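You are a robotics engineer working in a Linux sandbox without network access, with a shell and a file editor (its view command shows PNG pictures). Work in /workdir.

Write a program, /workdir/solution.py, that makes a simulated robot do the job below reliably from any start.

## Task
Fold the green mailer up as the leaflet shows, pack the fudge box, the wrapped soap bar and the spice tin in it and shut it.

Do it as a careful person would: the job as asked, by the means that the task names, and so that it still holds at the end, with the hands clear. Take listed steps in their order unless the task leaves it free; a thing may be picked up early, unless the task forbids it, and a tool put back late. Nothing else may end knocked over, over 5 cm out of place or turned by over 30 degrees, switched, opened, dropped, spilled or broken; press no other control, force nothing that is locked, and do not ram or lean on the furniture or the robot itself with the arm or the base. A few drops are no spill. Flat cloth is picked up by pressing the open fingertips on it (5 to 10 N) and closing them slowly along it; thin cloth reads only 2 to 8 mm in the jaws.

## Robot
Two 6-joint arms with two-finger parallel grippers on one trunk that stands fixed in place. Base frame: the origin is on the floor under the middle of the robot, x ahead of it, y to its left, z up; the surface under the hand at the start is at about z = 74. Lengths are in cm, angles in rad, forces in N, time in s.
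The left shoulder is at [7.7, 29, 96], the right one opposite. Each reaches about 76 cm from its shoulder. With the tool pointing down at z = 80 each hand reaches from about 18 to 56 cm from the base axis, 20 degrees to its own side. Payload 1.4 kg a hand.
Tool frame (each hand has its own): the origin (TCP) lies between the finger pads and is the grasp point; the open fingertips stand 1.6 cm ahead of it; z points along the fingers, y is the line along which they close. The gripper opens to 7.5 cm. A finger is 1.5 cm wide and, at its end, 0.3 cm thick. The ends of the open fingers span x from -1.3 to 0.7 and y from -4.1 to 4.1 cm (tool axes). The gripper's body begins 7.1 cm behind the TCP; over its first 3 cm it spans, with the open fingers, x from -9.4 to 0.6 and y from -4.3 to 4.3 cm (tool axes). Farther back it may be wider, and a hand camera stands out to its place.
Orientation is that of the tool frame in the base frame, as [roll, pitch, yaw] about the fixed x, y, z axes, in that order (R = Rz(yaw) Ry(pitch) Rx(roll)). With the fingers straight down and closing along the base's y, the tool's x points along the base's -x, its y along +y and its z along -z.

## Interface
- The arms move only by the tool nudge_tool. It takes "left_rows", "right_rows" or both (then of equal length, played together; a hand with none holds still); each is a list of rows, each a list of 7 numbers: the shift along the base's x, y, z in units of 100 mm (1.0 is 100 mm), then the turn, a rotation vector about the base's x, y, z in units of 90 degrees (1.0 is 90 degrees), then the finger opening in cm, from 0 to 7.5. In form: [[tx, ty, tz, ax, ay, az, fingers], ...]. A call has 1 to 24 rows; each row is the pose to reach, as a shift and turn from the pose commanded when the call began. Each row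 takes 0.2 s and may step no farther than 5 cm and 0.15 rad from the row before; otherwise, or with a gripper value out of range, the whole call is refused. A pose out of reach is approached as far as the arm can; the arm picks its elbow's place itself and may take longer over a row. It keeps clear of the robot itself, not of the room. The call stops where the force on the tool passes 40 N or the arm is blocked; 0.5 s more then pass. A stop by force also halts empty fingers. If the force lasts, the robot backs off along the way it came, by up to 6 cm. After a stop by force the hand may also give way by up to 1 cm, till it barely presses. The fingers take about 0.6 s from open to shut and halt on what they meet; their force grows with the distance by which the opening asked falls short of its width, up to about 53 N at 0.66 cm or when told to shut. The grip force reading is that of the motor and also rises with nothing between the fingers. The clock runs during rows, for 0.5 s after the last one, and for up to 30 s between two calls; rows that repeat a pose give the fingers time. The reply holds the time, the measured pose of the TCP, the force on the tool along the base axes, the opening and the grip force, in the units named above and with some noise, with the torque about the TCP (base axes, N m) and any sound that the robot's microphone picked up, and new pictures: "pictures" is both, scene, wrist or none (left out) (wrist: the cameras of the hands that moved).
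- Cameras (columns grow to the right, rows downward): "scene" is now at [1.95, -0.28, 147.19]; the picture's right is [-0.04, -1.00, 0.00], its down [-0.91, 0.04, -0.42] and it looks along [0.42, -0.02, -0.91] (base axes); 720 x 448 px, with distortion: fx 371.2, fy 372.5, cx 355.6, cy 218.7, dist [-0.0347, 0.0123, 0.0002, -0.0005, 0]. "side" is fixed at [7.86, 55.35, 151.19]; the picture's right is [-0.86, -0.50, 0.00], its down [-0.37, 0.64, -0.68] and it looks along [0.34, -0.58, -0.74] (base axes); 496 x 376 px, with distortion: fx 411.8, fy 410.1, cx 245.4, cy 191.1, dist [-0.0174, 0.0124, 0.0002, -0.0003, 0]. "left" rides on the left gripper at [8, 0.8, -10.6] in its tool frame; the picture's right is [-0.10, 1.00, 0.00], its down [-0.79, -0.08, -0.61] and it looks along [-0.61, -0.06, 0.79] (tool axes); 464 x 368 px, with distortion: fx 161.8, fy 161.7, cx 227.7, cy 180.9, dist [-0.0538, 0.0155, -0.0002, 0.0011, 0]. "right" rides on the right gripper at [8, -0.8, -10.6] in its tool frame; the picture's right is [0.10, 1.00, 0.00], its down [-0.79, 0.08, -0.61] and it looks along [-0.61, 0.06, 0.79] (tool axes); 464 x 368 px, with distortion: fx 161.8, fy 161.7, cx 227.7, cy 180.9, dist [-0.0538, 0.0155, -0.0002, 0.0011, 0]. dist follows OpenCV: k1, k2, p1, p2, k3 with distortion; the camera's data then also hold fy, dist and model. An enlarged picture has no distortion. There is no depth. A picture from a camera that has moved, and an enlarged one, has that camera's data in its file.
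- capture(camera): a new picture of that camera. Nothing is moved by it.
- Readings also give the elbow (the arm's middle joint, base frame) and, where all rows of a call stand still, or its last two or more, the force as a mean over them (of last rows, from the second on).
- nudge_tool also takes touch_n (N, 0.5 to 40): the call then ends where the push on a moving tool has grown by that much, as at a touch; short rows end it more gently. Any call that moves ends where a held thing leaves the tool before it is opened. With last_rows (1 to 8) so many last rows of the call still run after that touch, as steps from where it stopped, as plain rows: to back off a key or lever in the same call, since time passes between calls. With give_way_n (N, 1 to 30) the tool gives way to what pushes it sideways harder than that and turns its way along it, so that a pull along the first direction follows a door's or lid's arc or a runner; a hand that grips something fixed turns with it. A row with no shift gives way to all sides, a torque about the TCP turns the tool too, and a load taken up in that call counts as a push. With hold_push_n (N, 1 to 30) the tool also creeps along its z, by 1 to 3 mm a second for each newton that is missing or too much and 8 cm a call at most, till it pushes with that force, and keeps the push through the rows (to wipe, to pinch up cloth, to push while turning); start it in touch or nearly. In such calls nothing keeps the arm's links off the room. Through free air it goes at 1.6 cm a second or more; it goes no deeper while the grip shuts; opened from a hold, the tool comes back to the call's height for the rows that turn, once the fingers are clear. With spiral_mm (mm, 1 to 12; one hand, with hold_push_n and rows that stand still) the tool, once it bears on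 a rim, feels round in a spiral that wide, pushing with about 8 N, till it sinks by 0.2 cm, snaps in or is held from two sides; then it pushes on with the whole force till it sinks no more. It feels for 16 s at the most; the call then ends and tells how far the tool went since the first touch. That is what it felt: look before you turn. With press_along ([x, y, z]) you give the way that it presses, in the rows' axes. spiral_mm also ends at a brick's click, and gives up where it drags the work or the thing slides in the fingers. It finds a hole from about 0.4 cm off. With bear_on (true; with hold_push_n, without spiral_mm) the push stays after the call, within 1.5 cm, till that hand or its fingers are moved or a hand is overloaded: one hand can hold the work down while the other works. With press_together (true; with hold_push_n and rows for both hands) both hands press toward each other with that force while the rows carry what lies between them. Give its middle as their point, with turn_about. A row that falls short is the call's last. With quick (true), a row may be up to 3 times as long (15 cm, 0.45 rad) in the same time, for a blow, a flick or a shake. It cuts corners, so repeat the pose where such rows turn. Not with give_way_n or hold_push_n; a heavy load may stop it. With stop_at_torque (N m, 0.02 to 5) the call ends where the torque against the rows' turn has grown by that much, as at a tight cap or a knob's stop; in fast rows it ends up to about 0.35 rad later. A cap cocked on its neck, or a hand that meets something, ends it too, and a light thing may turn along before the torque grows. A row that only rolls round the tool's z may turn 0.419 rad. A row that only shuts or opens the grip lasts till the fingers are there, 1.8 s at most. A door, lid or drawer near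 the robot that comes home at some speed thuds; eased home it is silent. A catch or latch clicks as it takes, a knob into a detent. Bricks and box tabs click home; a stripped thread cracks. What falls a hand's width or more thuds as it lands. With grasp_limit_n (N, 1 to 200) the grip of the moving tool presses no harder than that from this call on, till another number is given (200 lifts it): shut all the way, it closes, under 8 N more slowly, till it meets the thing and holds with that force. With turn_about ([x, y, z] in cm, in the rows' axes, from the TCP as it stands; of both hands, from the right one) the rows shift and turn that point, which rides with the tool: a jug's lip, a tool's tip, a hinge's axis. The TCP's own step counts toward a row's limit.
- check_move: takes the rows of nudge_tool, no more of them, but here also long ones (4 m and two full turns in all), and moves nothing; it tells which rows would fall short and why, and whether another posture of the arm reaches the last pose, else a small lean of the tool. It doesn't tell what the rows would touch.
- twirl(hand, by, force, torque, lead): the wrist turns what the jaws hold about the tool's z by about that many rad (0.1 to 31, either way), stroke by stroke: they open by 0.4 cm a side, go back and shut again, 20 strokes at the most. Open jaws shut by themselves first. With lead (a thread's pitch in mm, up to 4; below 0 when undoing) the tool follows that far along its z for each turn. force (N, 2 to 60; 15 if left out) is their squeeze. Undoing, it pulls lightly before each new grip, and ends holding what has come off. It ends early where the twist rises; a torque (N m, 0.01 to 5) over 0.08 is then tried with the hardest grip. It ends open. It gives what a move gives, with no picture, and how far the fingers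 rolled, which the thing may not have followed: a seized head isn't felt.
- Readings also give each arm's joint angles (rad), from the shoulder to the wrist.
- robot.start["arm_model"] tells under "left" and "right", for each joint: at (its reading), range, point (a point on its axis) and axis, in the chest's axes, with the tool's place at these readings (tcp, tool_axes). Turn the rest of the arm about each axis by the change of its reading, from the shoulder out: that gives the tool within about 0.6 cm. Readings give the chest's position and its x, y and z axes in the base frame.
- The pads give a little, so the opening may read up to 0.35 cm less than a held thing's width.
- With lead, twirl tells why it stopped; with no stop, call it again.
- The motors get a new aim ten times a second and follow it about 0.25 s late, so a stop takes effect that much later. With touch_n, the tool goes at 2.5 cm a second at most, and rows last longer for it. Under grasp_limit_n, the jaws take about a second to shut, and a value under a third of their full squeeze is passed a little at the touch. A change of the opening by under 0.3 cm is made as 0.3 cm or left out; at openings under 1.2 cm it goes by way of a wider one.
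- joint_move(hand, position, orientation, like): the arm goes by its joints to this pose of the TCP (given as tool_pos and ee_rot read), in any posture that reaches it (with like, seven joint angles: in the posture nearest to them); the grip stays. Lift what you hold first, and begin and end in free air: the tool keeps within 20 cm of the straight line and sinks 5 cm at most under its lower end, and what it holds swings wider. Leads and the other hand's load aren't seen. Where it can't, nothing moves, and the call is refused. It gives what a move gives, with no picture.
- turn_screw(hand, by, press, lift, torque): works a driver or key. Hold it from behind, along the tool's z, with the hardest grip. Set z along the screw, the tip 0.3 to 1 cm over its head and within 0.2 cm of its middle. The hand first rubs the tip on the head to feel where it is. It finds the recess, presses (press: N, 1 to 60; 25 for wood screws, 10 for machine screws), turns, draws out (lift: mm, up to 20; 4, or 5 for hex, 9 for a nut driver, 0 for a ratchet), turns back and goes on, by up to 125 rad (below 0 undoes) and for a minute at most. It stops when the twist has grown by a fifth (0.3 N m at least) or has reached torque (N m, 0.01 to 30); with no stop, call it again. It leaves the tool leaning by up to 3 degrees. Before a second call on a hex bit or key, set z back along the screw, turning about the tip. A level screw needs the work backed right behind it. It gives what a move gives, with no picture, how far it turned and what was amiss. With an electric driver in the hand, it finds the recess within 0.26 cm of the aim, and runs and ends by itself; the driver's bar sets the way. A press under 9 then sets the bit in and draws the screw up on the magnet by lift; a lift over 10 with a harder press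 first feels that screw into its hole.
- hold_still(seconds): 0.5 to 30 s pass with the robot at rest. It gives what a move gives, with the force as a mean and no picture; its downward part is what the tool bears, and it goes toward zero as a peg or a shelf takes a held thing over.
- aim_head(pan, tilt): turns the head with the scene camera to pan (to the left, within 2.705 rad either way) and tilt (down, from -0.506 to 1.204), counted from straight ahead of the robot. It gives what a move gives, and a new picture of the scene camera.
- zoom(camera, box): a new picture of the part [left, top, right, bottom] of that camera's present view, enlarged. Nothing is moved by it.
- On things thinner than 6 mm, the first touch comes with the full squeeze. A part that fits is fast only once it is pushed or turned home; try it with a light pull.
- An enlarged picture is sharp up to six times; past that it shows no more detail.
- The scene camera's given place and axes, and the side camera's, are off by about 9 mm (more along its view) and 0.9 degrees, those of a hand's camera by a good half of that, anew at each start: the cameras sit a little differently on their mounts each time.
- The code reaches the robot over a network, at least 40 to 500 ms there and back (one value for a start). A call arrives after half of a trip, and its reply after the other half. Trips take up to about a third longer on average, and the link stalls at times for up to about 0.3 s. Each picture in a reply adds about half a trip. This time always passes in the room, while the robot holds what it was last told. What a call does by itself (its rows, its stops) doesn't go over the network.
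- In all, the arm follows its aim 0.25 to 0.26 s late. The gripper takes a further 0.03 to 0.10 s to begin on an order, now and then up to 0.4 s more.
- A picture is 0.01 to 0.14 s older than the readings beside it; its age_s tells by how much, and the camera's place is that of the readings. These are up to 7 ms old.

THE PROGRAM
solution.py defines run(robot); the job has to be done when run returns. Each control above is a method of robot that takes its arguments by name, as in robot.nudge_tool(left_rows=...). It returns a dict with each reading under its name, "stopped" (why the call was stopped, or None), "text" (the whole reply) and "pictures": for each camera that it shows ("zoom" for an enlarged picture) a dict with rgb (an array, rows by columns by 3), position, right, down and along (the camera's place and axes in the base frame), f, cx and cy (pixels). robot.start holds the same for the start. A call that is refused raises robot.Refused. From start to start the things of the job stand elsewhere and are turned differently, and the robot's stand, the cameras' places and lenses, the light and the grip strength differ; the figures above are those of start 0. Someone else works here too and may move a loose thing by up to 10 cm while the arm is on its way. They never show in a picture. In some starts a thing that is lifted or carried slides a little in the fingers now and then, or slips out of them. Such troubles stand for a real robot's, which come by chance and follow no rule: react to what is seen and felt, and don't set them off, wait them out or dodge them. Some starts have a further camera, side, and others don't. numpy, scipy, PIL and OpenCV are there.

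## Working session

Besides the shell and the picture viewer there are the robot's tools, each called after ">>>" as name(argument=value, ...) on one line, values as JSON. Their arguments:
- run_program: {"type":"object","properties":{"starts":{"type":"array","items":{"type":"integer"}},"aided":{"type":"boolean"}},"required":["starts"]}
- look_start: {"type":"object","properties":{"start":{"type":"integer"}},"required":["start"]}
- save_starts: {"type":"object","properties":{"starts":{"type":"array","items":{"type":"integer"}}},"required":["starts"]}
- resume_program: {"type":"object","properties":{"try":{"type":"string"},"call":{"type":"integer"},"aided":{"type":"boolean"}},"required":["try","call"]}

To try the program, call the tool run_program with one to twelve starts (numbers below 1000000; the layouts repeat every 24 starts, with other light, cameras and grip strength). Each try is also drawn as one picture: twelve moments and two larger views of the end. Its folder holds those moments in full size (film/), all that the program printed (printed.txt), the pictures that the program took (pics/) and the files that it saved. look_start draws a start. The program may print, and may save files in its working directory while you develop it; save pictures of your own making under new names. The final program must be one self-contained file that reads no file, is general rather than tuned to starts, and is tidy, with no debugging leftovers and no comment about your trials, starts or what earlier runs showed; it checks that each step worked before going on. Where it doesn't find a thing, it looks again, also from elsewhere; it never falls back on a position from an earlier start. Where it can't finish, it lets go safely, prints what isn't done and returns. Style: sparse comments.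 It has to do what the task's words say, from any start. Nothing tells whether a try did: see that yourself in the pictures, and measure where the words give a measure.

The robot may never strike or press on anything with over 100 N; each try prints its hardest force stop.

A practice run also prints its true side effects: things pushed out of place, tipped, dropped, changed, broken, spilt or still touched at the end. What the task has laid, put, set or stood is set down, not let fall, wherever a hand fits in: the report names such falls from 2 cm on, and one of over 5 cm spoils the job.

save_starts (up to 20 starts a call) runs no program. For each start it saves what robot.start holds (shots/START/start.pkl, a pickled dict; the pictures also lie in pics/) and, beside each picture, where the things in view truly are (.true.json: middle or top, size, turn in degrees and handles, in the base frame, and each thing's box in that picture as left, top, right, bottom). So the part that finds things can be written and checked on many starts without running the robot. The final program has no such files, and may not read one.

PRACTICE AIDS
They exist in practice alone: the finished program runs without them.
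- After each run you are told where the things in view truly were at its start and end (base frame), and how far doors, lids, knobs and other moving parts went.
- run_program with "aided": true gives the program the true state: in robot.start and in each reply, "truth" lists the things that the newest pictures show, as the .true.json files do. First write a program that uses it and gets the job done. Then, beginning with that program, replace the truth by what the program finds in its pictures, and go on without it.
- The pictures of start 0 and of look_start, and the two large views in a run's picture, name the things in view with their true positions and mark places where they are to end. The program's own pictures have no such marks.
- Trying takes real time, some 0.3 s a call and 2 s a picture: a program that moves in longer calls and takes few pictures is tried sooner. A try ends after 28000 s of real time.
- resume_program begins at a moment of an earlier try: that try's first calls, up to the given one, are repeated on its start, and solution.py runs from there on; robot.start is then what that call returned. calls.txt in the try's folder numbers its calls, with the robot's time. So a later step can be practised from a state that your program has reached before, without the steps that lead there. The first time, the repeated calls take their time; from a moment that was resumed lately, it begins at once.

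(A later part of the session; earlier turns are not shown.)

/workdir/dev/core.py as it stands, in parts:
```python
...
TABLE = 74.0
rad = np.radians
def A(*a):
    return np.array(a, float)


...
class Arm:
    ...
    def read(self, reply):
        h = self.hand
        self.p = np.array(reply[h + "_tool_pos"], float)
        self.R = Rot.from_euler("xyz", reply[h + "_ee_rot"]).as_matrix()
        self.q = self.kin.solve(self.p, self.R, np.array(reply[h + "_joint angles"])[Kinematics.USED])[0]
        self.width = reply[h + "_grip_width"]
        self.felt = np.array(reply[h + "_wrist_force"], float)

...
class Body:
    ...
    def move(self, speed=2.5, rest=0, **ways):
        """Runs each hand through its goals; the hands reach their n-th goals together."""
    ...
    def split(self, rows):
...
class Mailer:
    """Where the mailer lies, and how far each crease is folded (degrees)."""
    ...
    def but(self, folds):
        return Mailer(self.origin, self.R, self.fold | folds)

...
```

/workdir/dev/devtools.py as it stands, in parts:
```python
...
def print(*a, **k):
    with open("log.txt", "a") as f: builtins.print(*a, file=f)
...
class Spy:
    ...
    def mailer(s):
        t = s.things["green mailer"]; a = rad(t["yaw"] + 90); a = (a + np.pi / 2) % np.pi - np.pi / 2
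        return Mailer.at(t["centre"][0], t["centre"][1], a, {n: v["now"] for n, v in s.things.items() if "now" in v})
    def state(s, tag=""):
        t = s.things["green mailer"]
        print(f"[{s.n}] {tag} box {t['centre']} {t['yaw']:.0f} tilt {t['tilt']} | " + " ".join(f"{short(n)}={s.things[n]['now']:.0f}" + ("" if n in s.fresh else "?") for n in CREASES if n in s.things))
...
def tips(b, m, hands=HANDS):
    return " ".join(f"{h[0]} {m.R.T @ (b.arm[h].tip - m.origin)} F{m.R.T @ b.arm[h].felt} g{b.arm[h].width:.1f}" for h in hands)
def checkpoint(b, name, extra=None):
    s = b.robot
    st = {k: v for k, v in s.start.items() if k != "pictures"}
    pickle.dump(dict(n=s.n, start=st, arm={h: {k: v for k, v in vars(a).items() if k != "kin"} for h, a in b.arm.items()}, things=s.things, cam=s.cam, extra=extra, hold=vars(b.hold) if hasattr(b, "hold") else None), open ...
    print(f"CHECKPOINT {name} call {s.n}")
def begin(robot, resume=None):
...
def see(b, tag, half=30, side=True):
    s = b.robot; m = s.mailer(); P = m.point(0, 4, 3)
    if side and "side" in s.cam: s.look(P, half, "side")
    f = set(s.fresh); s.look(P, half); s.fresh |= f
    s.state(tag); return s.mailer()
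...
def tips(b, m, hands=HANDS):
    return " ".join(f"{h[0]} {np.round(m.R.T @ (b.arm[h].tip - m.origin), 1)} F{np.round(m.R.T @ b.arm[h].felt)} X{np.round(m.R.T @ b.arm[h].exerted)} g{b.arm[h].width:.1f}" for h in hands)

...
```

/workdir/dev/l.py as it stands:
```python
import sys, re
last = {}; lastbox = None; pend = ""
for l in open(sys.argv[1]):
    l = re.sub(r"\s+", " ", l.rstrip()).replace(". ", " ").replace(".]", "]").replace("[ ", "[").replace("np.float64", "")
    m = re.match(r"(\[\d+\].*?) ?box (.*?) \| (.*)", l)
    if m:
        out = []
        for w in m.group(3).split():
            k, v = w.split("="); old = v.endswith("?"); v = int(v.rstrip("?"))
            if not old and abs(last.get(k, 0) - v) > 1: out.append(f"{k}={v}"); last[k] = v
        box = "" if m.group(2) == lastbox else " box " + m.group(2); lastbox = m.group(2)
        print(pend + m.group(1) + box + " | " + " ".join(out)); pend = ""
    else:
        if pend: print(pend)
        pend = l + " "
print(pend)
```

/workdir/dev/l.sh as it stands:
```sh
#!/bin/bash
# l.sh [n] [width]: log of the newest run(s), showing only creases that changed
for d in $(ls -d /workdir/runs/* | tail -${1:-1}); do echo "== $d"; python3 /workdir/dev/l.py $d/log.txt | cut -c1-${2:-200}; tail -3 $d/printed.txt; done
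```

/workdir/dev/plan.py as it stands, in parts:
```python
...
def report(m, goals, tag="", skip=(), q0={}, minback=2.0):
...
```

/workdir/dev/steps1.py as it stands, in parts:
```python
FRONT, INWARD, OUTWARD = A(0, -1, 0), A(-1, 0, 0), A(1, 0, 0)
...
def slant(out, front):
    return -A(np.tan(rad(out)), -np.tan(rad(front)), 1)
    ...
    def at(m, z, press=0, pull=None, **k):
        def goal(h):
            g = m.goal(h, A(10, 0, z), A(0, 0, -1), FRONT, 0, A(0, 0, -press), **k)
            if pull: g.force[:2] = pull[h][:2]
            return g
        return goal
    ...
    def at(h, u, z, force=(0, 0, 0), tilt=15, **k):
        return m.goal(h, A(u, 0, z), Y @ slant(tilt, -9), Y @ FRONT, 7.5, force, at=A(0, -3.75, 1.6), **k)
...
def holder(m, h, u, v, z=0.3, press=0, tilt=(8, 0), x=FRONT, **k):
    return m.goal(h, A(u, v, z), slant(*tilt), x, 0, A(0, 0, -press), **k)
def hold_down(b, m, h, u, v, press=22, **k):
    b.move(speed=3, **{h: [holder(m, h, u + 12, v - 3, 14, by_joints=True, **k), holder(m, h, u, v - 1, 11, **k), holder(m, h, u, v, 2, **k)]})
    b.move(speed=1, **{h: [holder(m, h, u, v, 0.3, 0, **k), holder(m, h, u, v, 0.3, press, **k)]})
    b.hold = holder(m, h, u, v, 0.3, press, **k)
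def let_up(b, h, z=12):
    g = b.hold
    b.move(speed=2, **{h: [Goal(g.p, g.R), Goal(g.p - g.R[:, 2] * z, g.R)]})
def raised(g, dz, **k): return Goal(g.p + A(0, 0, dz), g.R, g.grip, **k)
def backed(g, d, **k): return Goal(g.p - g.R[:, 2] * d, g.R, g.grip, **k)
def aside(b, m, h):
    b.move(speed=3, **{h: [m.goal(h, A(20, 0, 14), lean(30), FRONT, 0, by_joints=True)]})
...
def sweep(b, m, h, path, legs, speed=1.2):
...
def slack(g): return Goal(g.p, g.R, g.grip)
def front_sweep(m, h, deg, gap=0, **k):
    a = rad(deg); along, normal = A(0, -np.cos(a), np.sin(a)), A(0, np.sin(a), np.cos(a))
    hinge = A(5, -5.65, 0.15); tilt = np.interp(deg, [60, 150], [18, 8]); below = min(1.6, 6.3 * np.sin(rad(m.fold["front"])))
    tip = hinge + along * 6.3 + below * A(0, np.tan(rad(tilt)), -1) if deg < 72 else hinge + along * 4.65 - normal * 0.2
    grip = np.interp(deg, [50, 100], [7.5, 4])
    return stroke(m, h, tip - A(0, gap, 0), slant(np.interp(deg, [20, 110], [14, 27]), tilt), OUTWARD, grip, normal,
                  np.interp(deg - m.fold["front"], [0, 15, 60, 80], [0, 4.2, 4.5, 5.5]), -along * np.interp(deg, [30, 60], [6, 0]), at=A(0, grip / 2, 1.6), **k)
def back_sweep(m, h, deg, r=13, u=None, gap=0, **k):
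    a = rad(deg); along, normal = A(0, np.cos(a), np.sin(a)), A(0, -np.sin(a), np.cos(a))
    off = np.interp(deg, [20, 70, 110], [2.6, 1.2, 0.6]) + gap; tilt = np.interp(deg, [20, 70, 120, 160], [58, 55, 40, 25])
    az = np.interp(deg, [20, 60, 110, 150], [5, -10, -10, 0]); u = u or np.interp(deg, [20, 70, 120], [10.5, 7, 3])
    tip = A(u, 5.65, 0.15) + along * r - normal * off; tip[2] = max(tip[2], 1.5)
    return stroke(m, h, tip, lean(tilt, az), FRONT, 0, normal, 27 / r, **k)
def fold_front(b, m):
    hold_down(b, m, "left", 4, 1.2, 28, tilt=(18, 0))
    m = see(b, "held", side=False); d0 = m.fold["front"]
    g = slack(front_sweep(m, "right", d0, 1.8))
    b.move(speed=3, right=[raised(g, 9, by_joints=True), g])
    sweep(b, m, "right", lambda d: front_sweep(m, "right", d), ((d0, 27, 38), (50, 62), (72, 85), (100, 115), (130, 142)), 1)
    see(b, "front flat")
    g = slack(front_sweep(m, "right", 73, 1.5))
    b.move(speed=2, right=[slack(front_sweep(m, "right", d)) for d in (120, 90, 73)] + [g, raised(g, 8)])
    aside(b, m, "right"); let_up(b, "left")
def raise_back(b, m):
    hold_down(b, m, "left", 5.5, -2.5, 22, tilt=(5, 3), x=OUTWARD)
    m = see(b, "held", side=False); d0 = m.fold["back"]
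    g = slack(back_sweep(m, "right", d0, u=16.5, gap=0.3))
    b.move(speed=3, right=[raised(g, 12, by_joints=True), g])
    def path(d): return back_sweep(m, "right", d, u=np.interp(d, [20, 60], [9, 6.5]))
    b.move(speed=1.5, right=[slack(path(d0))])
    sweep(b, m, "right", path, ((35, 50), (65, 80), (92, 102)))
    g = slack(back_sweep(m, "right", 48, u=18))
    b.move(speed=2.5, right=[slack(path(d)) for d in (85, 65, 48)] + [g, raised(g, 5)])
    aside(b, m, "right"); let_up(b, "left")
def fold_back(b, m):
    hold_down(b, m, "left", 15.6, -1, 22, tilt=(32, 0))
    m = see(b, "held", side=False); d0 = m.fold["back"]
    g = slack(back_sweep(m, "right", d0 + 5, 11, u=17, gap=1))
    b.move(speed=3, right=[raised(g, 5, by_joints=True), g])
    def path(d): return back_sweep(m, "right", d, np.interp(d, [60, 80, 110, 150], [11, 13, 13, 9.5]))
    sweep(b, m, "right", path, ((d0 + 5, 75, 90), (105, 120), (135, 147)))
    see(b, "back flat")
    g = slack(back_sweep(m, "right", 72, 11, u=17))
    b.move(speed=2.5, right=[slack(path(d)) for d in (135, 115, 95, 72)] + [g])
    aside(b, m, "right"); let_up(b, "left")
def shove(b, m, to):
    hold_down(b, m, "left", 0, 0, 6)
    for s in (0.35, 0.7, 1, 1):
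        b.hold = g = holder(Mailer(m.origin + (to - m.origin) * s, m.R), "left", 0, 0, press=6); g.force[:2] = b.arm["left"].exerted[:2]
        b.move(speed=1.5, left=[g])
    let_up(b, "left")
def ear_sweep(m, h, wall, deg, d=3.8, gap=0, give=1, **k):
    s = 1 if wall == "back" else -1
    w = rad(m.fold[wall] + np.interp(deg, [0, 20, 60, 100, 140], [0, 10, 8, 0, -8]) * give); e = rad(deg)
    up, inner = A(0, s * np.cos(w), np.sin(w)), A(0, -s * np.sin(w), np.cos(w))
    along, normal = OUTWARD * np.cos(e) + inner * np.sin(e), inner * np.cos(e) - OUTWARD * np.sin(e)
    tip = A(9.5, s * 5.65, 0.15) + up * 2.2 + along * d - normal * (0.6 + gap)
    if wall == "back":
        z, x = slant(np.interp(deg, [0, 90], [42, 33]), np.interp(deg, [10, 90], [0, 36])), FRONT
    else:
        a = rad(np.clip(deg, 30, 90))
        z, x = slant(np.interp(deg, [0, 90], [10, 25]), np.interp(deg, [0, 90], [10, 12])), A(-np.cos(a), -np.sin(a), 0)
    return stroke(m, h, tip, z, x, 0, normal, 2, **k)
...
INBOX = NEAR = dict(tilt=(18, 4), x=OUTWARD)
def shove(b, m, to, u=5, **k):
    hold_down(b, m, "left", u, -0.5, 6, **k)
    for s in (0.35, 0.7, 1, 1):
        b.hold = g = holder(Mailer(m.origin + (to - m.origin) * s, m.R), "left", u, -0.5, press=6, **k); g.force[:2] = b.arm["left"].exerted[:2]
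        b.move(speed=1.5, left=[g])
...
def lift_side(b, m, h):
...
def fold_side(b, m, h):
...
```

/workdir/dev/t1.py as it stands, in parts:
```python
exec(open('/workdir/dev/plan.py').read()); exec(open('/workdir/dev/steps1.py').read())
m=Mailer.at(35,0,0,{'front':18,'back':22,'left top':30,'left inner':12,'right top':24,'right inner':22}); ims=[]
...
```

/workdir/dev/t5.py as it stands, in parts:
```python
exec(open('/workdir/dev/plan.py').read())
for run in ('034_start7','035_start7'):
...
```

>>> resume_program(try="032_start7", call=35, aided=true)

```text
start 7: the program ran to its end; ended at 106 s after 20 calls; force stops 0; side effects: none; picture: runs/041_start7/film.png
truly, at the start (base frame, cm): green mailer middle [36.7, -3.3, 74.1], turned -53.0 degrees; fudge box middle [35.0, -34.4, 75.0], turned -104.0 degrees; green mailer inside top [37.0, -3.1, 74.3], turned -53.0 degrees; wrapped soap bar middle [49.4, -33.0, 75.0], turned -94.0 degrees; spice tin middle [44.8, 30.7, 75.0], turned -104.0 degrees; green mailer right front ear middle [37.0, -18.1, 74.1], turned to -0.0 degrees (shut 90.0, open 0.0); green mailer front wall middle [29.7, -8.5, 74.1], turned to 0.0 degrees (shut 90.0, open 0.0); green mailer right outer wall middle [44.4, -13.7, 74.1], turned to -0.0 degrees (shut 90.0, open 0.0); green mailer right wall top middle [46.4, -16.4, 74.1], turned to 0.0 degrees (shut 90.0, open 0.0); green mailer left outer wall middle [28.9, 7.0, 74.1], turned to -0.0 degrees (shut 90.0, open 0.0); green mailer left wall top middle [26.9, 9.7, 74.1], turned to 0.0 degrees (shut 90.0, open 0.0); green mailer right inner wall middle [48.4, -19.1, 74.1], turned to 0.0 degrees (shut 90.0, open 0.0); green mailer left front ear middle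 [22.6, 1.2, 74.1], turned to -0.0 degrees (shut 90.0, open 0.0); green mailer left inner wall middle [24.9, 12.4, 74.1], turned to 0.0 degrees (shut 90.0, open 0.0); green mailer left back ear middle [36.3, 11.4, 74.1], turned to 0.0 degrees (shut 90.0, open 0.0); green mailer back wall middle [43.6, 1.9, 74.1], turned to -0.0 degrees (shut 90.0, open 0.0)
truly, at the end (base frame, cm): green mailer middle [37.1, -0.4, 76.1], turned -92.0 degrees; fudge box middle [35.0, -34.4, 75.0], turned -104.0 degrees; green mailer inside top [37.5, -0.4, 76.1], turned -92.0 degrees; wrapped soap bar middle [49.4, -33.0, 75.0], turned -94.0 degrees; spice tin middle [44.8, 30.7, 75.0], turned -104.0 degrees; green mailer right front ear middle [30.7, -12.0, 80.6], turned to -20.3 degrees (shut 90.0, open 0.0); green mailer front wall middle [32.0, -0.2, 80.5], turned to 82.3 degrees (shut 90.0, open 0.0); green mailer left inner wall middle [38.1, 18.6, 77.3], turned to 38.1 degrees (shut 90.0, open 0.0); green mailer left front ear middle [31.6, 11.7, 80.5], turned to -20.3 degrees (shut 90.0, open 0.0); green mailer left wall top middle [37.6, 15.9, 75.6], turned to 1.6 degrees (shut 90.0, open 0.0); green mailer left outer wall middle [37.5, 12.5, 75.9], turned to -3.8 degrees (shut 90.0, open 0.0); green mailer right outer wall middle [36.6, -13.3, 75.9], turned to -4.0 degrees (shut 90.0, open 0.0); green mailer right wall top middle [36.4, -16.6, 75.6], turned to 1.7 degrees (shut 90.0, open 0.0); green mailer right inner wall middle [36.8, -19.3, 77.5], turned to 41.3 degrees (shut 90.0, open 0.0); green mailer left back ear middle [45.9, 11.3, 74.5], turned to 0.4 degrees (shut 90.0, open 0.0); green mailer right back ear middle [45.0, -12.7, 74.5], turned to 0.1 degrees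 (shut 90.0, open 0.0)
truly, parts that move: green mailer right front ear turns from 90 (shut) to 0 (open) degrees: -0 at the start, -36.4 to 0.1 on the way, -20.3 at the end; green mailer front wall turns from 90 (shut) to 0 (open) degrees: 0 at the start, 0 to 151.7 on the way, 82.3 at the end; green mailer right outer wall turns from 90 (shut) to 0 (open) degrees: -0 at the start, -4.1 to -0 on the way, -4 at the end; green mailer right wall top turns from 90 (shut) to 0 (open) degrees: 0 at the start, 0 to 1.9 on the way, 1.7 at the end; green mailer left outer wall turns from 90 (shut) to 0 (open) degrees: -0 at the start, -3.8 to -0 on the way, -3.8 at the end; green mailer left wall top turns from 90 (shut) to 0 (open) degrees: 0 at the start, 0 to 1.8 on the way, 1.6 at the end; green mailer right inner wall turns from 90 (shut) to 0 (open) degrees: 0 at the start, 0 to 41.8 on the way, 41.3 at the end; green mailer left front ear turns from 90 (shut) to 0 (open) degrees: -0 at the start, -36.4 to 0.1 on the way, -20.3 at the end
```

```bash
cd /workdir && dev/l.sh 1 260
```

```text
== /workdir/runs/041_start7
[38] held box [35.7, -0.7, 74.1] -90 tilt 0 | front=16 back=14 LT=2 LI=38 RT=2 RI=42
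(15.6, 27, 38) gain 1.0 l [-4.6 0.6 -0.7] F[1 2 28] X[-1 -3 -24] g0.0 r [4.8 -6.5 3.7] F[-1 -6 -3] X[0 6 1] g7.4 [40] | front=37
(50, 62) gain 0.9 l [-4.6 0.7 -0.8] F[1 -0 28] X[-1 -2 -24] g0.0 r [4.7 -4.6 5.5] F[-1 -3 -4] X[-0 4 1] g6.7 [41] | front=65
(72, 85) gain 1.0 l [-4.6 0.7 -0.7] F[0 2 29] X[-1 -2 -24] g0.0 r [4.7 -4 5.5] F[1 -6 -0] X[0 5 0] g5.1 [42] | front=80
(100, 115) gain 0.8 l [-4.6 0.7 -0.8] F[0 2 28] X[-1 -2 -24] g0.0 r [4.8 -1.5 4.9] F[-0 -4 2] X[1 4 -1] g4.1 [43] | front=118
(130, 142) gain 1.4 l [-4.6 0.8 -0.7] F[0 0 28] X[-1 -1 -24] g0.0 r [4.8 -0.2 3.9] F[0 -5 7] X[-1 4 -7] g4.0 [44] | front=137 LFE=-3 RFE=-3
CHECKPOINT flat call 44 
142 10 r [4.9 1.3 3.8] F[1 -3 6] X[0 4 -6] g4.0 [47] box [37.1, -0.7, 74.1] -89 tilt 0 | front=139 LFE=-7 RFE=-7
150 14 r [4.8 2.3 3.6] F[2 -4 11] X[0 4 -11] g4.0 [48] box [37.9, -0.6, 74.1] -89 tilt 0 | front=142 LFE=-11 RFE=-11
158 19 r [4.9 2.5 3.2] F[2 -7 19] X[-1 5 -18] g4.0 [49] | front=146 LFE=-20 RFE=-20
165 25 r [5.1 2.5 2.5] F[2 -6 26] X[-1 4 -25] g4.0 [50] | front=150 LFE=-31 RFE=-31
[52] front flat | front=152 LFE=-36 RFE=-36
[55] front box [37.1, -0.4, 76.1] -92 tilt 15 | front=82 LO=-4 LFE=-20 RO=-4 RFE=-20
```

```bash
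cd /workdir && cat > dev/exp07.py <<'E'

def run(robot):
    b, s, _ = begin(robot, ("041_start7", "flat"))
    m = s.mailer()
    g = front_sweep(m, "right", 142); g.force = m.R @ A(0, 3, -10); b.move(right=[g])
    let_up(b, "left")
    def press(h, d, f, u=5, r=5.3, z=0):
        a = rad(d); return holder(m, h, u, -5.65 - r * np.cos(a), 0.4 + r * np.sin(a) + z, f, tilt=(8, 10))
    b.move(speed=2, left=[press("left", 140, 0, 6, z=3), press("left", 140, 0, 6), press("left", 142, 8, 6)])
    for d, f in ((150, 18), (160, 24), (170, 24), (175, 28)):
        g = front_sweep(m, "right", d); g.force = m.R @ A(0, 0.1 * f, -f)
        b.move(speed=1, rest=4, right=[g], left=[press("left", d, f, 6)]); print(d, f, tips(b, m)); s.state()
    see(b, "front flat", 18)
    g = slack(front_sweep(m, "right", 90, 1.5))
    b.move(speed=2, left=[press("left", 160, 0, 6), press("left", 140, 0, 6, 4, z=9)])
    b.move(speed=2, right=[slack(front_sweep(m, "right", d)) for d in (150, 120, 90)] + [g, raised(g, 8)])
    see(b, "front")
E
cat dev/core.py dev/devtools.py dev/steps1.py dev/exp07.py > solution.py
```

```text
(no output)
```

>>> resume_program(try="041_start7", call=44, aided=true)

```text
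start 7: the program crashed; ended at 104 s after 9 calls; force stops 1, the hardest at 40 N; side effects: gift box front is still touched; picture: runs/042_start7/film.png
truly, at the start (base frame, cm): green mailer middle [36.7, -3.3, 74.1], turned -53.0 degrees; fudge box middle [35.0, -34.4, 75.0], turned -104.0 degrees; green mailer inside top [37.0, -3.1, 74.3], turned -53.0 degrees; wrapped soap bar middle [49.4, -33.0, 75.0], turned -94.0 degrees; spice tin middle [44.8, 30.7, 75.0], turned -104.0 degrees; green mailer right front ear middle [37.0, -18.1, 74.1], turned to -0.0 degrees (shut 90.0, open 0.0); green mailer front wall middle [29.7, -8.5, 74.1], turned to 0.0 degrees (shut 90.0, open 0.0); green mailer right outer wall middle [44.4, -13.7, 74.1], turned to -0.0 degrees (shut 90.0, open 0.0); green mailer right wall top middle [46.4, -16.4, 74.1], turned to 0.0 degrees (shut 90.0, open 0.0); green mailer left outer wall middle [28.9, 7.0, 74.1], turned to -0.0 degrees (shut 90.0, open 0.0); green mailer left wall top middle [26.9, 9.7, 74.1], turned to 0.0 degrees (shut 90.0, open 0.0); green mailer right inner wall middle [48.4, -19.1, 74.1], turned to 0.0 degrees (shut 90.0, open 0.0); green mailer left front ear middle [22.6, 1.2, 74.1], turned to -0.0 degrees (shut 90.0, open 0.0); green mailer left inner wall middle [24.9, 12.4, 74.1], turned to 0.0 degrees (shut 90.0, open 0.0); green mailer left back ear middle [36.3, 11.4, 74.1], turned to 0.0 degrees (shut 90.0, open 0.0); green mailer back wall middle [43.6, 1.9, 74.1], turned to -0.0 degrees (shut 90.0, open 0.0)
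truly, at the end (base frame, cm): green mailer middle [35.7, -0.7, 74.1], turned -90.0 degrees; fudge box middle [35.0, -34.4, 75.0], turned -104.0 degrees; green mailer inside top [36.1, -0.7, 74.3], turned -90.0 degrees; wrapped soap bar middle [49.4, -33.0, 75.0], turned -94.0 degrees; spice tin middle [44.8, 30.7, 75.0], turned -104.0 degrees; green mailer left front ear middle [32.1, 9.3, 77.4], turned to -78.5 degrees (shut 90.0, open 0.0); green mailer right front ear middle [32.1, -10.7, 77.4], turned to -78.5 degrees (shut 90.0, open 0.0); green mailer front wall middle [32.9, -0.7, 75.1], turned to 162.3 degrees (shut 90.0, open 0.0); green mailer left outer wall middle [35.7, 12.2, 74.1], turned to -0.0 degrees (shut 90.0, open 0.0); green mailer right outer wall middle [35.7, -13.6, 74.1], turned to 0.0 degrees (shut 90.0, open 0.0); green mailer left wall top middle [35.7, 15.6, 74.2], turned to 1.7 degrees (shut 90.0, open 0.0); green mailer back wall middle [44.3, -0.7, 74.9], turned to 14.0 degrees (shut 90.0, open 0.0); green mailer right back ear middle [44.2, -12.7, 74.9], turned to 0.1 degrees (shut 90.0, open 0.0); green mailer left back ear middle [44.2, 11.3, 74.9], turned to 0.4 degrees (shut 90.0, open 0.0); green mailer right wall top middle [35.8, -17.0, 74.2], turned to 1.8 degrees (shut 90.0, open 0.0); green mailer left inner wall middle [35.7, 18.2, 76.1], turned to 38.4 degrees (shut 90.0, open 0.0)
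truly, parts that move: green mailer right front ear turns from 90 (shut) to 0 (open) degrees: -0 at the start, -78.8 to 0.1 on the way, -78.5 at the end; green mailer front wall turns from 90 (shut) to 0 (open) degrees: 0 at the start, 0 to 166.5 on the way, 162.3 at the end; green mailer right outer wall turns from 90 (shut) to 0 (open) degrees: -0 at the start, -4.1 to -0 on the way, 0 at the end; green mailer right wall top turns from 90 (shut) to 0 (open) degrees: 0 at the start, 0 to 1.9 on the way, 1.8 at the end; green mailer left outer wall turns from 90 (shut) to 0 (open) degrees: -0 at the start, -3.8 to -0 on the way, -0 at the end; green mailer left wall top turns from 90 (shut) to 0 (open) degrees: 0 at the start, 0 to 1.8 on the way, 1.7 at the end; green mailer right inner wall turns from 90 (shut) to 0 (open) degrees: 0 at the start, 0 to 41.8 on the way, 41.7 at the end; green mailer left front ear turns from 90 (shut) to 0 (open) degrees: -0 at the start, -78.8 to 0.1 on the way, -78.5 at the end
Traceback (most recent call last):
  File "solution.py", line 633, in run
    b.move(speed=1, rest=4, right=[g], left=[press("left", d, f, 6)]); print(d, f, tips(b, m)); s.state()
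    ~~~~~~^^^^^^^^^^^^^^^^^^^^^^^^^^^^^^^^^^^^^^^^^^^^^^^^^^^^^^^^^^^
  File "solution.py", line 195, in move
    return self.send({h: r + r[-1:] * rest for h, r in rows.items()}, **options)
           ~~~~~~~~~^^^^^^^^^^^^^^^^^^^^^^^^^^^^^^^^^^^^^^^^^^^^^^^^^^^^^^^^^^^^
  File "solution.py", line 421, in _strict
    see(b, "ABORT"); raise RuntimeError("stopped")
                     ^^^^^^^^^^^^^^^^^^^^^^^^^^^^^
RuntimeError: stopped
```

```bash
cd /workdir && dev/l.sh 1 260
```

```text
== /workdir/runs/042_start7
150 18 l [-6.9 -1.6 2.5] F[-1 -1 17] X[1 0 -16] g0.0 r [5.1 0.2 2.7] F[-0 -2 17] X[0 1 -16] g4.0 [48] box [35.7, -0.7, 74.1] -90 tilt 0 | front=151 back=14 LT=2 LI=38 LFE=-33 RT=2 RFE=-33
160 24 l [-6.9 -1.2 1.4] F[-0 -1 21] X[0 -0 -20] g0.0 r [5.2 0.5 1.7] F[-1 -1 22] X[1 1 -20] g4.0 [49] | front=164 LFE=-78 RFE=-78
170 24 l [-6.9 -1.1 1.1] F[-3 -2 26] X[1 1 -24] g0.0 r [5.2 0.6 1.2] F[1 -4 25] X[0 2 -23] g4.0 [50] | front=166
 >>[51] stopped in row 6 (left hand): the force on the tool passed its limit at 40 N (the readings are from after the stop); the commanded pose is now the measured one [53] ABORT | front=162

    see(b, "ABORT"); raise RuntimeError("stopped")
                     ^^^^^^^^^^^^^^^^^^^^^^^^^^^^^
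RuntimeError: stopped
```

```bash
cd /workdir
python3 - <<'E'
s=open('dev/steps1.py').read()
s+='''
def fold_front(b, m):
    hold_down(b, m, "left", 4, 1.2, 28, tilt=(18, 0))
    m = see(b, "held", side=False); d0 = m.fold["front"]
    g = slack(front_sweep(m, "right", d0, 1.8))
    b.move(speed=3, right=[raised(g, 9, by_joints=True), g])
    sweep(b, m, "right", lambda d: front_sweep(m, "right", d), ((d0, 27, 38), (50, 62), (72, 85), (100, 115), (130, 142)), 1)
    def press(d, f):
        g = front_sweep(m, "right", d); g.force = m.R @ A(0, 0.1 * f, -f); return g
    b.move(right=[press(142, 10)]); let_up(b, "left")
    b.move(speed=1, rest=5, right=[press(150, 20), press(158, 27)]); print(tips(b, m)); b.robot.state()
    g = slack(front_sweep(m, "right", 80, 1.5))
    b.move(speed=2, right=[press(145, 8)] + [slack(front_sweep(m, "right", d)) for d in (120, 100, 80)] + [g, raised(g, 8)])
    aside(b, m, "right")
def back_press(m, d, r, f):
    a = rad(d); return holder(m, "right", 3, 5.65 + r * np.cos(a), 0.5 + r * np.sin(a), f, tilt=(15, -3))
def fold_back(b, m):
    hold_down(b, m, "left", 15.6, -1, 22, tilt=(32, 0))
    m = see(b, "held", side=False); d0 = m.fold["back"]
    g = slack(back_sweep(m, "right", d0 + 5, 11, u=17, gap=1))
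    b.move(speed=3, right=[raised(g, 5, by_joints=True), g])
    def path(d): return back_sweep(m, "right", d, np.interp(d, [60, 80, 110, 135], [11, 13, 13, 9.5]))
    sweep(b, m, "right", path, ((d0 + 5, 75, 90), (105, 120, 135)))
    b.move(speed=1, rest=1, right=[back_press(m, 138, 7, 2), back_press(m, 139, 4.6, 3)]); print(tips(b, m)); b.robot.state()
    b.move(speed=1, rest=5, right=[back_press(m, 148, 4.8, 18), back_press(m, 158, 4.8, 27)]); print(tips(b, m)); b.robot.state()
    see(b, "back flat")
    g = slack(back_sweep(m, "right", 80, 11, u=17))
    b.move(speed=2, right=[back_press(m, 140, 4.8, 4), back_press(m, 132, 8, 0)] + [slack(path(d)) for d in (115, 95, 80)] + [g])
    aside(b, m, "right"); let_up(b, "left")
def fold_ear(b, m, h, wall):
    e0 = m.fold[f"{h} {wall} ear"]
    g = slack(ear_sweep(m, h, wall, e0, gap=1.5))
    b.move(speed=3, **{h: [backed(g, 8, by_joints=True), g]})
    sweep(b, m, h, lambda d: ear_sweep(m, h, wall, d), ((e0, 20, 45), (70, 90, 115, 135)))
    gs = [slack(ear_sweep(m, h, wall, d, give=0)) for d in (115, 90, 65)]
    b.move(speed=2, **{h: gs + [backed(gs[-1], 8)]})
def nudge_walls(b, m, h):
    def front(v, z=4.5, f=0): return m.goal(h, A(6, v, z), slant(20, 10), FRONT, 0, A(0, f, 0))
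    b.move(speed=3, **{h: [front(-10, 11), front(-10)]})
    b.move(speed=1.5, **{h: [front(-5.3, f=2)]}); print(tips(b, m)); b.robot.state()
    b.move(speed=2.5, **{h: [front(-8), front(-8, 11)]})
    g = slack(back_sweep(m, h, 58, 11, u=18))
    b.move(speed=3, **{h: [raised(g, 2, by_joints=True), slack(back_sweep(m, h, 58, 11, u=8))]})
    b.move(speed=1.5, **{h: [back_sweep(m, h, d, 11, u=8) for d in (75, 93)]}); print(tips(b, m)); b.robot.state()
    b.move(speed=2.5, **{h: [slack(back_sweep(m, h, 72, 11, u=8)), slack(back_sweep(m, h, 72, 11, u=19))]})
'''
s=s.replace("z, x = slant(np.interp(deg, [0, 90], [42, 33]), np.interp(deg, [10, 90], [0, 36])), FRONT","z, x = slant(np.interp(deg, [0, 90], [42, 33]), np.interp(deg, [-30, 10, 90], [-15, 0, 36])), FRONT")
s=s.replace("z, x = slant(np.interp(deg, [0, 90], [10, 25]), np.interp(deg, [0, 90], [10, 12])), A(-np.cos(a), -np.sin(a), 0)","z, x = slant(np.interp(deg, [-30, 0, 90], [5, 10, 25]), np.interp(deg, [0, 90], [10, 12])), A(-np.cos(a), -np.sin(a), 0)")
open('dev/steps1.py','w').write(s)
E
cat > dev/t3.py <<'E'
exec(open('/workdir/dev/plan.py').read()); exec(open('/workdir/dev/steps1.py').read())
m=Mailer.at(31.5,0,0,{'front':82,'lid':7,'left inner':40,'right inner':40})
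for d,r in ((138,7),(139,4.6),(155,4.8),(132,8)):
    k=m.but({'back':d}); report(k,{'left':holder(k,'left',15.6,-1,tilt=(32,0)),'right':back_press(k,d,r,0)},f'B{d}')
m=Mailer.at(37,0,0,{'front':80,'back':80,'lid':0,'left inner':40,'right inner':40})
H=lambda k:holder(k,'left',5.5,-0.7,**INBOX)
for w in ('back','front'):
  for d,g in ((-25,1.5),(-25,0),(0,0),(90,0),(135,0)):
    k=m.but({f'right {w} ear':d}); report(k,{'left':H(k),'right':ear_sweep(k,'right',w,d,gap=g,give=0)},f'{w}{d}')
for d,u in ((58,18),(58,8),(93,8)):
    k=m.but({'back':d+5}); report(k,{'left':H(k),'right':back_sweep(k,'right',d,11,u=u)},f'N{d}')
E
python3 dev/t3.py
```

```text
B138 | l ik0.0 j2:0.75 tab4.8 x20..40 left inner:0.7,left back ear:1.7 | r ik0.0 j3:0.91 tab10.8 x22..42 lid:1.8,back:3.0 | hands 16.8
B139 | l ik0.0 j2:0.75 tab4.8 x20..40 left inner:0.7,left back ear:1.6 | r ik0.0 j3:0.92 tab9.1 x23..44 lid:1.6,back:1.6 | hands 16.5
B155 | l ik0.0 j2:0.75 tab4.8 x20..40 left inner:0.7,left back ear:1.7 | r ik0.0 j3:0.97 tab8.1 x23..43 back:2.0,lid:2.0 | hands 16.4
B132 | l ik0.0 j2:0.75 tab4.8 x20..40 left inner:0.7,left back ear:1.8 | r ik0.0 j3:0.87 tab12.0 x22..42 lid:1.7,flap:2.8 | hands 17.2
back-25 | l ik0.0 j2:1.08 tab6.3 x30..41 front:1.6,left front ear:1.9 | r ik0.0 j3:0.53 tab3.5 x38..59 right back ear:0.7,right wing:2.4 | hands 14.8
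back-25 | l ik0.0 j2:1.08 tab6.3 x30..41 front:1.6,left front ear:1.9 | r ik0.0 j3:0.57 tab3.8 x37..58 right back ear:0.2,right wing:1.3 | hands 14.8
back0 | l ik0.0 j2:1.08 tab6.3 x30..41 front:1.6,left front ear:1.9 | r ik0.0 j4:0.80 tab5.0 x33..54 right back ear:0.1,right wing:1.3 | hands 14.7
back90 | l ik0.0 j2:1.08 tab6.3 x30..41 front:1.6,left front ear:1.9 | r ik0.0 j2:0.57 tab6.1 x23..43 right back ear:1.1,right wing:1.9 | hands 8.8
back135 | l ik0.0 j2:1.08 tab6.3 x30..41 front:1.6,left front ear:1.9 | r ik0.0 j2:0.64 tab5.9 x23..44 right wing:0.9,right back ear:1.1 | hands 5.9
front-25 | l ik0.0 j2:1.08 tab6.3 x30..41 front:1.6,left front ear:1.9 | r ik0.0 j5:0.47 tab7.8 x18..35 right front ear:-0.1,front:3.2 | hands 8.9
front-25 | l ik0.0 j2:1.08 tab6.3 x30..41 front:1.6,left front ear:1.9 | r ik0.0 j5:0.52 tab8.1 x19..36 right front ear:-0.1,front:2.7 | hands 9.0
front0 | l ik0.0 j2:1.08 tab6.3 x30..41 front:1.6,left front ear:1.9 | r ik0.0 j2:0.57 tab7.8 x21..38 right front ear:-0.0,front:3.2 | hands 9.1
front90 | l ik0.0 j2:1.08 tab6.3 x30..41 front:1.6,left front ear:1.9 | r ik0.0 j2:0.81 tab7.9 x21..42 right front ear:0.8,right wing:2.1 | hands 8.3
front135 | l ik0.0 j2:1.08 tab6.3 x30..41 front:1.6,left front ear:1.9 | r ik0.0 j2:0.82 tab7.8 x21..42 right front ear:0.3,front:2.2 | hands 5.5
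N58 | l ik0.0 j2:1.08 tab6.3 x30..41 front:1.6,left front ear:1.9 | r ik0.8 j3:0.04 tab8.7 x41..63 right wing:5.8,right inner:9.1 | hands 19.3
N58 | l ik0.0 j2:1.08 tab6.3 x30..41 front:1.6,left front ear:1.9 | r ik0.0 j2:0.38 tab8.7 x41..61 right wing:0.3,lid:1.5 | hands 11.5
N93 | l ik0.0 j2:1.08 tab6.3 x30..41 lid:0.2,left wing:0.4 | r ik0.0 j3:0.64 tab12.5 x34..54 right wing:1.6,lid:1.8 | hands 7.2
```

```bash
cd /workdir && sed -i 's/back_sweep(m, h, 58, 11, u=18)/back_sweep(m, h, 62, 10, u=18)/; s/back_sweep(m, h, 58, 11, u=8)/back_sweep(m, h, 62, 10, u=8)/' dev/steps1.py && cat > dev/exp07.py <<'E'

def run(robot):
    b, s, _ = begin(robot, ("032_start7", "braked"))
    m = s.mailer()
    fold_front(b, m); m = see(b, "front", side=False); assert m.fold["front"] > 50
    shove(b, m, A(31.5, 0, TABLE), 0); let_up(b, "left"); m = see(b, "shoved", side=False); checkpoint(b, "front")
    raise_back(b, m); m = see(b, "stage1", side=False); checkpoint(b, "stage1")
    fold_back(b, m); m = see(b, "back"); checkpoint(b, "back")
    shove(b, m, A(36, 0, TABLE), **NEAR); let_up(b, "left", 3); m = see(b, "shoved", side=False)
    b.hold = holder(m, "left", 5.5, -0.7, 0.3, 20, **INBOX); b.move(speed=1, left=[raised(b.hold, 1.5), slack(b.hold), b.hold])
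    m = see(b, "held"); checkpoint(b, "held")
    fold_ear(b, m, "right", "back"); m = see(b, "ear", 18, side=False)
    fold_ear(b, m, "right", "front"); m = see(b, "ears", 18, side=False); checkpoint(b, "ears")
    nudge_walls(b, m, "right"); m = see(b, "nudged", 18, side=False)
    lift_side(b, m, "right"); checkpoint(b, "lifted"); fold_side(b, m, "right"); m = see(b, "side", 18); checkpoint(b, "side")
E
cat dev/core.py dev/devtools.py dev/steps1.py dev/exp07.py > solution.py
```

```text
(no output)
```

>>> resume_program(try="032_start7", call=35, aided=true)

```text
start 7: the program crashed; ended at 179 s after 47 calls; force stops 1, the hardest at 40 N; side effects: gift box lid is still touched; gift box left roll is still touched; picture: runs/043_start7/film.png
truly, at the start (base frame, cm): green mailer middle [36.7, -3.3, 74.1], turned -53.0 degrees; fudge box middle [35.0, -34.4, 75.0], turned -104.0 degrees; green mailer inside top [37.0, -3.1, 74.3], turned -53.0 degrees; wrapped soap bar middle [49.4, -33.0, 75.0], turned -94.0 degrees; spice tin middle [44.8, 30.7, 75.0], turned -104.0 degrees; green mailer right front ear middle [37.0, -18.1, 74.1], turned to -0.0 degrees (shut 90.0, open 0.0); green mailer front wall middle [29.7, -8.5, 74.1], turned to 0.0 degrees (shut 90.0, open 0.0); green mailer right outer wall middle [44.4, -13.7, 74.1], turned to -0.0 degrees (shut 90.0, open 0.0); green mailer right wall top middle [46.4, -16.4, 74.1], turned to 0.0 degrees (shut 90.0, open 0.0); green mailer left outer wall middle [28.9, 7.0, 74.1], turned to -0.0 degrees (shut 90.0, open 0.0); green mailer left wall top middle [26.9, 9.7, 74.1], turned to 0.0 degrees (shut 90.0, open 0.0); green mailer right inner wall middle [48.4, -19.1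, 74.1], turned to 0.0 degrees (shut 90.0, open 0.0); green mailer left front ear middle [22.6, 1.2, 74.1], turned to -0.0 degrees (shut 90.0, open 0.0); green mailer left inner wall middle [24.9, 12.4, 74.1], turned to 0.0 degrees (shut 90.0, open 0.0); green mailer left back ear middle [36.3, 11.4, 74.1], turned to 0.0 degrees (shut 90.0, open 0.0); green mailer back wall middle [43.6, 1.9, 74.1], turned to -0.0 degrees (shut 90.0, open 0.0)
truly, at the end (base frame, cm): green mailer middle [32.0, 0.7, 74.2], turned -85.0 degrees; fudge box middle [35.0, -34.4, 75.0], turned -104.0 degrees; wrapped soap bar middle [49.4, -33.0, 75.0], turned -94.0 degrees; spice tin middle [44.8, 30.7, 75.0], turned -104.0 degrees; green mailer left wall top middle [30.6, 16.9, 74.1], turned to 0.4 degrees (shut 90.0, open 0.0); green mailer left inner wall middle [30.4, 19.6, 76.0], turned to 37.4 degrees (shut 90.0, open 0.0); green mailer left outer wall middle [30.9, 13.5, 74.2], turned to -0.5 degrees (shut 90.0, open 0.0); green mailer back wall middle [35.5, 1.0, 76.4], turned to 132.7 degrees (shut 90.0, open 0.0); green mailer left back ear middle [34.7, 12.9, 76.4], turned to -1.2 degrees (shut 90.0, open 0.0); green mailer left front ear middle [24.4, 12.0, 77.0], turned to -13.3 degrees (shut 90.0, open 0.0); green mailer right back ear middle [36.6, -11.0, 76.3], turned to -1.2 degrees (shut 90.0, open 0.0); green mailer left lid wing middle [28.5, 11.4, 82.5], turned to 1.1 degrees (shut 90.0, open 0.0); green mailer right outer wall middle [33.0, -12.2, 74.2], turned to -0.0 degrees (shut 90.0, open 0.0); green mailer lid middle [29.5, 0.5, 82.4], turned to 3.9 degrees (shut 90.0, open 0.0); green mailer front wall middle [25.9, 0.2, 77.2], turned to 81.9 degrees (shut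 90.0, open 0.0); green mailer right lid wing middle [29.8, -10.4, 81.9], turned to 19.4 degrees (shut 90.0, open 0.0)
truly, parts that move: green mailer right front ear turns from 90 (shut) to 0 (open) degrees: -0 at the start, -28.1 to 0.1 on the way, -13.3 at the end; green mailer front wall turns from 90 (shut) to 0 (open) degrees: 0 at the start, 0 to 149.8 on the way, 81.9 at the end; green mailer right outer wall turns from 90 (shut) to 0 (open) degrees: -0 at the start, -4.1 to -0 on the way, -0 at the end; green mailer right wall top turns from 90 (shut) to 0 (open) degrees: 0 at the start, 0 to 1.9 on the way, 1.5 at the end; green mailer left outer wall turns from 90 (shut) to 0 (open) degrees: -0 at the start, -3.8 to -0 on the way, -0.5 at the end; green mailer left wall top turns from 90 (shut) to 0 (open) degrees: 0 at the start, 0 to 2.5 on the way, 0.4 at the end; green mailer right inner wall turns from 90 (shut) to 0 (open) degrees: 0 at the start, 0 to 41.8 on the way, 40.5 at the end; green mailer left front ear turns from 90 (shut) to 0 (open) degrees: -0 at the start, -28.1 to 0.1 on the way, -13.3 at the end
Traceback (most recent call last):
  File "solution.py", line 674, in run
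    fold_back(b, m); m = see(b, "back"); checkpoint(b, "back")
    ~~~~~~~~~^^^^^^
  File "solution.py", line 646, in fold_back
    b.move(speed=1, rest=5, right=[back_press(m, 148, 4.8, 18), back_press(m, 158, 4.8, 27)]); print(tips(b, m)); b.robot.state()
    ~~~~~~^^^^^^^^^^^^^^^^^^^^^^^^^^^^^^^^^^^^^^^^^^^^^^^^^^^^^^^^^^^^^^^^^^^^^^^^^^^^^^^^^^^
  File "solution.py", line 195, in move
    return self.send({h: r + r[-1:] * rest for h, r in rows.items()}, **options)
           ~~~~~~~~~^^^^^^^^^^^^^^^^^^^^^^^^^^^^^^^^^^^^^^^^^^^^^^^^^^^^^^^^^^^^
  File "solution.py", line 421, in _strict
    see(b, "ABORT"); raise RuntimeError("stopped")
                     ^^^^^^^^^^^^^^^^^^^^^^^^^^^^^
RuntimeError: stopped
```

```bash
cd /workdir && dev/l.sh 1 260 | sed 's/l \[[^r]* r \[/r [/'
```

```text
== /workdir/runs/043_start7
[38] held box [35.7, -0.7, 74.1] -90 tilt 0 | front=16 back=14 LT=2 LI=38 RT=2 RI=42
(15.6, 27, 38) gain 1.0 r [5 -6.4 3.6] F[-0 -6 -3] X[0 6 1] g7.4 [40] | front=37
(50, 62) gain 0.9 r [4.9 -4.7 5.3] F[-1 -3 -3] X[-0 4 1] g6.7 [41] | front=64
(72, 85) gain 1.0 r [4.9 -4 5.5] F[0 -6 -1] X[0 5 -0] g5.1 [42] | front=79
(100, 115) gain 0.8 r [4.9 -1.6 5 ] F[1 -5 3] X[0 4 -2] g4.0 [43] | front=116
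(130, 142) gain 1.5 r [4.9 -0.2 3.9] F[2 -4 6] X[-1 4 -7] g4.0 [44] | front=137 LFE=-3 RFE=-3
r [5.5 -0.4 2 ] F[2 -3 31] X[-1 4 -28] g4.0 [47] | front=150 LFE=-28 RFE=-28
[50] front box [36.7, -0.7, 76.1] -89 tilt 16 | front=82 LO=-4 LFE=-13 RO=-4 RFE=-13
[58] shoved box [31.9, 0.3, 75.9] -89 tilt 15 | 
CHECKPOINT front call 58 [62] held box [31.6, 0.3, 74.1] -89 tilt 0 | LO=0 RO=0
(35, 50) gain 1.3 r [8.3 15.2 7.6] F[3 2 -3] X[-3 -1 3] g0.0 [65] box [32.3, 0.7, 74.1] -85 tilt 0 | back=38 lid=4 RW=43
(65, 80) gain 1.2 r [7.5 8.9 11.9] F[5 5 -0] X[-3 -2 1] g0.0 [66] box [32.4, 0.8, 74.1] -84 tilt 0 | back=83 RW=21
(92, 102) gain 1.8 r [7.8 6.5 12.1] F[4 9 -0] X[-3 -7 1] g0.0 [67] | back=96 lid=-1 flap=-5
[71] stage1 box [32.4, 0.8, 74.4] -84 tilt 0 | back=42 LO=-3 RO=-2 RI=40
CHECKPOINT stage1 call 71 [75] held | 
 IK miss right 0.79 [49.54 -15.83 86.21] [0.03 1.27 0.59 1.5 0.61 -0.25] 
((47.37572092421297), 75, 90) gain 0.8 r [5.4 6.1 12.7] F[-0 4 -1] X[1 -1 1] g0.0 [77] | back=90 lid=4 flap=-1 RW=19
(105, 120, 135) gain 0.8 r [3.3 -0.9 7 ] F[-0 3 2] X[-1 -1 -1] g0.0 [78] box [32.3, 0.8, 74.2] -84 tilt 0 | back=136 lid=6 LO=-1
r [2.9 2.6 4 ] F[1 -2 4] X[-1 -0 -5] g0.0 [79] box [32.3, 0.8, 74.1] -84 tilt 0 | lid=1 LBE=-3 RBE=-3
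 >>[80] stopped in row 7 (right hand): the force on the tool passed its limit at 40 N (the readings are from after the stop); the commanded pose is now the measured one [82] ABORT box [32.0, 0.7, 74.2] -85 tilt 0 | back=133 lid=4 LT=0 LBE=-1 RO=0 RBE=-1

    see(b, "ABORT"); raise RuntimeError("stopped")
                     ^^^^^^^^^^^^^^^^^^^^^^^^^^^^^
RuntimeError: stopped
```

```bash
cd /workdir && sed -i 's/rest=5, right=\[back_press(m, 148, 4.8, 18), back_press(m, 158, 4.8, 27)\]/rest=6, right=[back_press(m, 145, 5, 18), back_press(m, 150, 5, 24)]/' dev/steps1.py && python3 - <<'E'
s=open('/workdir/dev/exp07.py').read().split('\n')
s=[l for l in s if 'fold_front' not in l and '31.5' not in l and 'raise_back' not in l]
open('/workdir/dev/exp07.py','w').write('\n'.join(s).replace('("032_start7", "braked")','("043_start7", "stage1")'))
E
cat dev/core.py dev/devtools.py dev/steps1.py dev/exp07.py > solution.py
```

```text
(no output)
```

>>> resume_program(try="043_start7", call=71, aided=true)

```text
start 7: the program crashed; ended at 253 s after 45 calls; force stops 0; side effects: gift box is still touched; picture: runs/044_start7/film.png
truly, at the start (base frame, cm): green mailer middle [36.7, -3.3, 74.1], turned -53.0 degrees; fudge box middle [35.0, -34.4, 75.0], turned -104.0 degrees; green mailer inside top [37.0, -3.1, 74.3], turned -53.0 degrees; wrapped soap bar middle [49.4, -33.0, 75.0], turned -94.0 degrees; spice tin middle [44.8, 30.7, 75.0], turned -104.0 degrees; green mailer right front ear middle [37.0, -18.1, 74.1], turned to -0.0 degrees (shut 90.0, open 0.0); green mailer front wall middle [29.7, -8.5, 74.1], turned to 0.0 degrees (shut 90.0, open 0.0); green mailer right outer wall middle [44.4, -13.7, 74.1], turned to -0.0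 degrees (shut 90.0, open 0.0); green mailer right wall top middle [46.4, -16.4, 74.1], turned to 0.0 degrees (shut 90.0, open 0.0); green mailer left outer wall middle [28.9, 7.0, 74.1], turned to -0.0 degrees (shut 90.0, open 0.0); green mailer left wall top middle [26.9, 9.7, 74.1], turned to 0.0 degrees (shut 90.0, open 0.0); green mailer right inner wall middle [48.4, -19.1, 74.1], turned to 0.0 degrees (shut 90.0, open 0.0); green mailer left front ear middle [22.6, 1.2, 74.1], turned to -0.0 degrees (shut 90.0, open 0.0); green mailer left inner wall middle [24.9, 12.4, 74.1], turned to 0.0 degrees (shut 90.0, open 0.0); green mailer left back ear middle [36.3, 11.4, 74.1], turned to 0.0 degrees (shut 90.0, open 0.0); green mailer back wall middle [43.6, 1.9, 74.1], turned to -0.0 degrees (shut 90.0, open 0.0)
truly, at the end (base frame, cm): green mailer middle [36.7, -0.6, 74.1], turned -85.0 degrees; fudge box middle [35.0, -34.4, 75.0], turned -104.0 degrees; green mailer inside top [37.1, -0.5, 74.3], turned -85.0 degrees; wrapped soap bar middle [49.4, -33.0, 75.0], turned -94.0 degrees; spice tin middle [44.8, 30.7, 75.0], turned -104.0 degrees; green mailer right back ear middle [42.6, -10.6, 77.8], turned to 65.2 degrees (shut 90.0, open 0.0); green mailer left outer wall middle [35.7, 12.3, 74.1], turned to -0.0 degrees (shut 90.0, open 0.0); green mailer left front ear middle [29.4, 10.8, 77.0], turned to -13.2 degrees (shut 90.0, open 0.0); green mailer front wall middle [31.0, -1.1, 77.2], turned to 87.1 degrees (shut 90.0, open 0.0); green mailer right lid wing middle [48.4, -10.5, 84.6], turned to 14.4 degrees (shut 90.0, open 0.0); green mailer left wall top middle [35.4, 15.7, 74.2], turned to 1.1 degrees (shut 90.0, open 0.0); green mailer left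 back ear middle [43.1, 12.0, 76.5], turned to -9.9 degrees (shut 90.0, open 0.0); green mailer back wall middle [43.8, 0.0, 76.9], turned to 62.1 degrees (shut 90.0, open 0.0); green mailer right outer wall middle [37.8, -13.4, 74.1], turned to -0.0 degrees (shut 90.0, open 0.0); green mailer right wall top middle [38.1, -16.8, 74.2], turned to 0.8 degrees (shut 90.0, open 0.0); green mailer left inner wall middle [35.1, 18.3, 76.0], turned to 37.2 degrees (shut 90.0, open 0.0)
truly, parts that move: green mailer right front ear turns from 90 (shut) to 0 (open) degrees: -0 at the start, -28.1 to 139.6 on the way, 71 at the end; green mailer front wall turns from 90 (shut) to 0 (open) degrees: 0 at the start, 0 to 149.8 on the way, 87.1 at the end; green mailer right outer wall turns from 90 (shut) to 0 (open) degrees: -0 at the start, -4.1 to -0 on the way, -0 at the end; green mailer right wall top turns from 90 (shut) to 0 (open) degrees: 0 at the start, 0 to 1.9 on the way, 0.8 at the end; green mailer left outer wall turns from 90 (shut) to 0 (open) degrees: -0 at the start, -3.8 to 0.1 on the way, -0 at the end; green mailer left wall top turns from 90 (shut) to 0 (open) degrees: 0 at the start, 0 to 2.2 on the way, 1.1 at the end; green mailer right inner wall turns from 90 (shut) to 0 (open) degrees: 0 at the start, 0 to 41.8 on the way, 39.5 at the end; green mailer left front ear turns from 90 (shut) to 0 (open) degrees: -0 at the start, -28.1 to 0.1 on the way, -13.2 at the end
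Traceback (most recent call last):
  File "solution.py", line 677, in run
    nudge_walls(b, m, "right"); m = see(b, "nudged", 18, side=False)
    ~~~~~~~~~~~^^^^^^^^^^^^^^^
  File "solution.py", line 664, in nudge_walls
    b.move(speed=3, **{h: [raised(g, 2, by_joints=True), slack(back_sweep(m, h, 62, 10, u=8))]})
    ~~~~~~^^^^^^^^^^^^^^^^^^^^^^^^^^^^^^^^^^^^^^^^^^^^^^^^^^^^^^^^^^^^^^^^^^^^^^^^^^^^^^^^^^^^^^
  File "solution.py", line 195, in move
    return self.send({h: r + r[-1:] * rest for h, r in rows.items()}, **options)
           ~~~~~~~~~^^^^^^^^^^^^^^^^^^^^^^^^^^^^^^^^^^^^^^^^^^^^^^^^^^^^^^^^^^^^
  File "solution.py", line 421, in _strict
    see(b, "ABORT"); raise RuntimeError("stopped")
                     ^^^^^^^^^^^^^^^^^^^^^^^^^^^^^
RuntimeError: stopped
```

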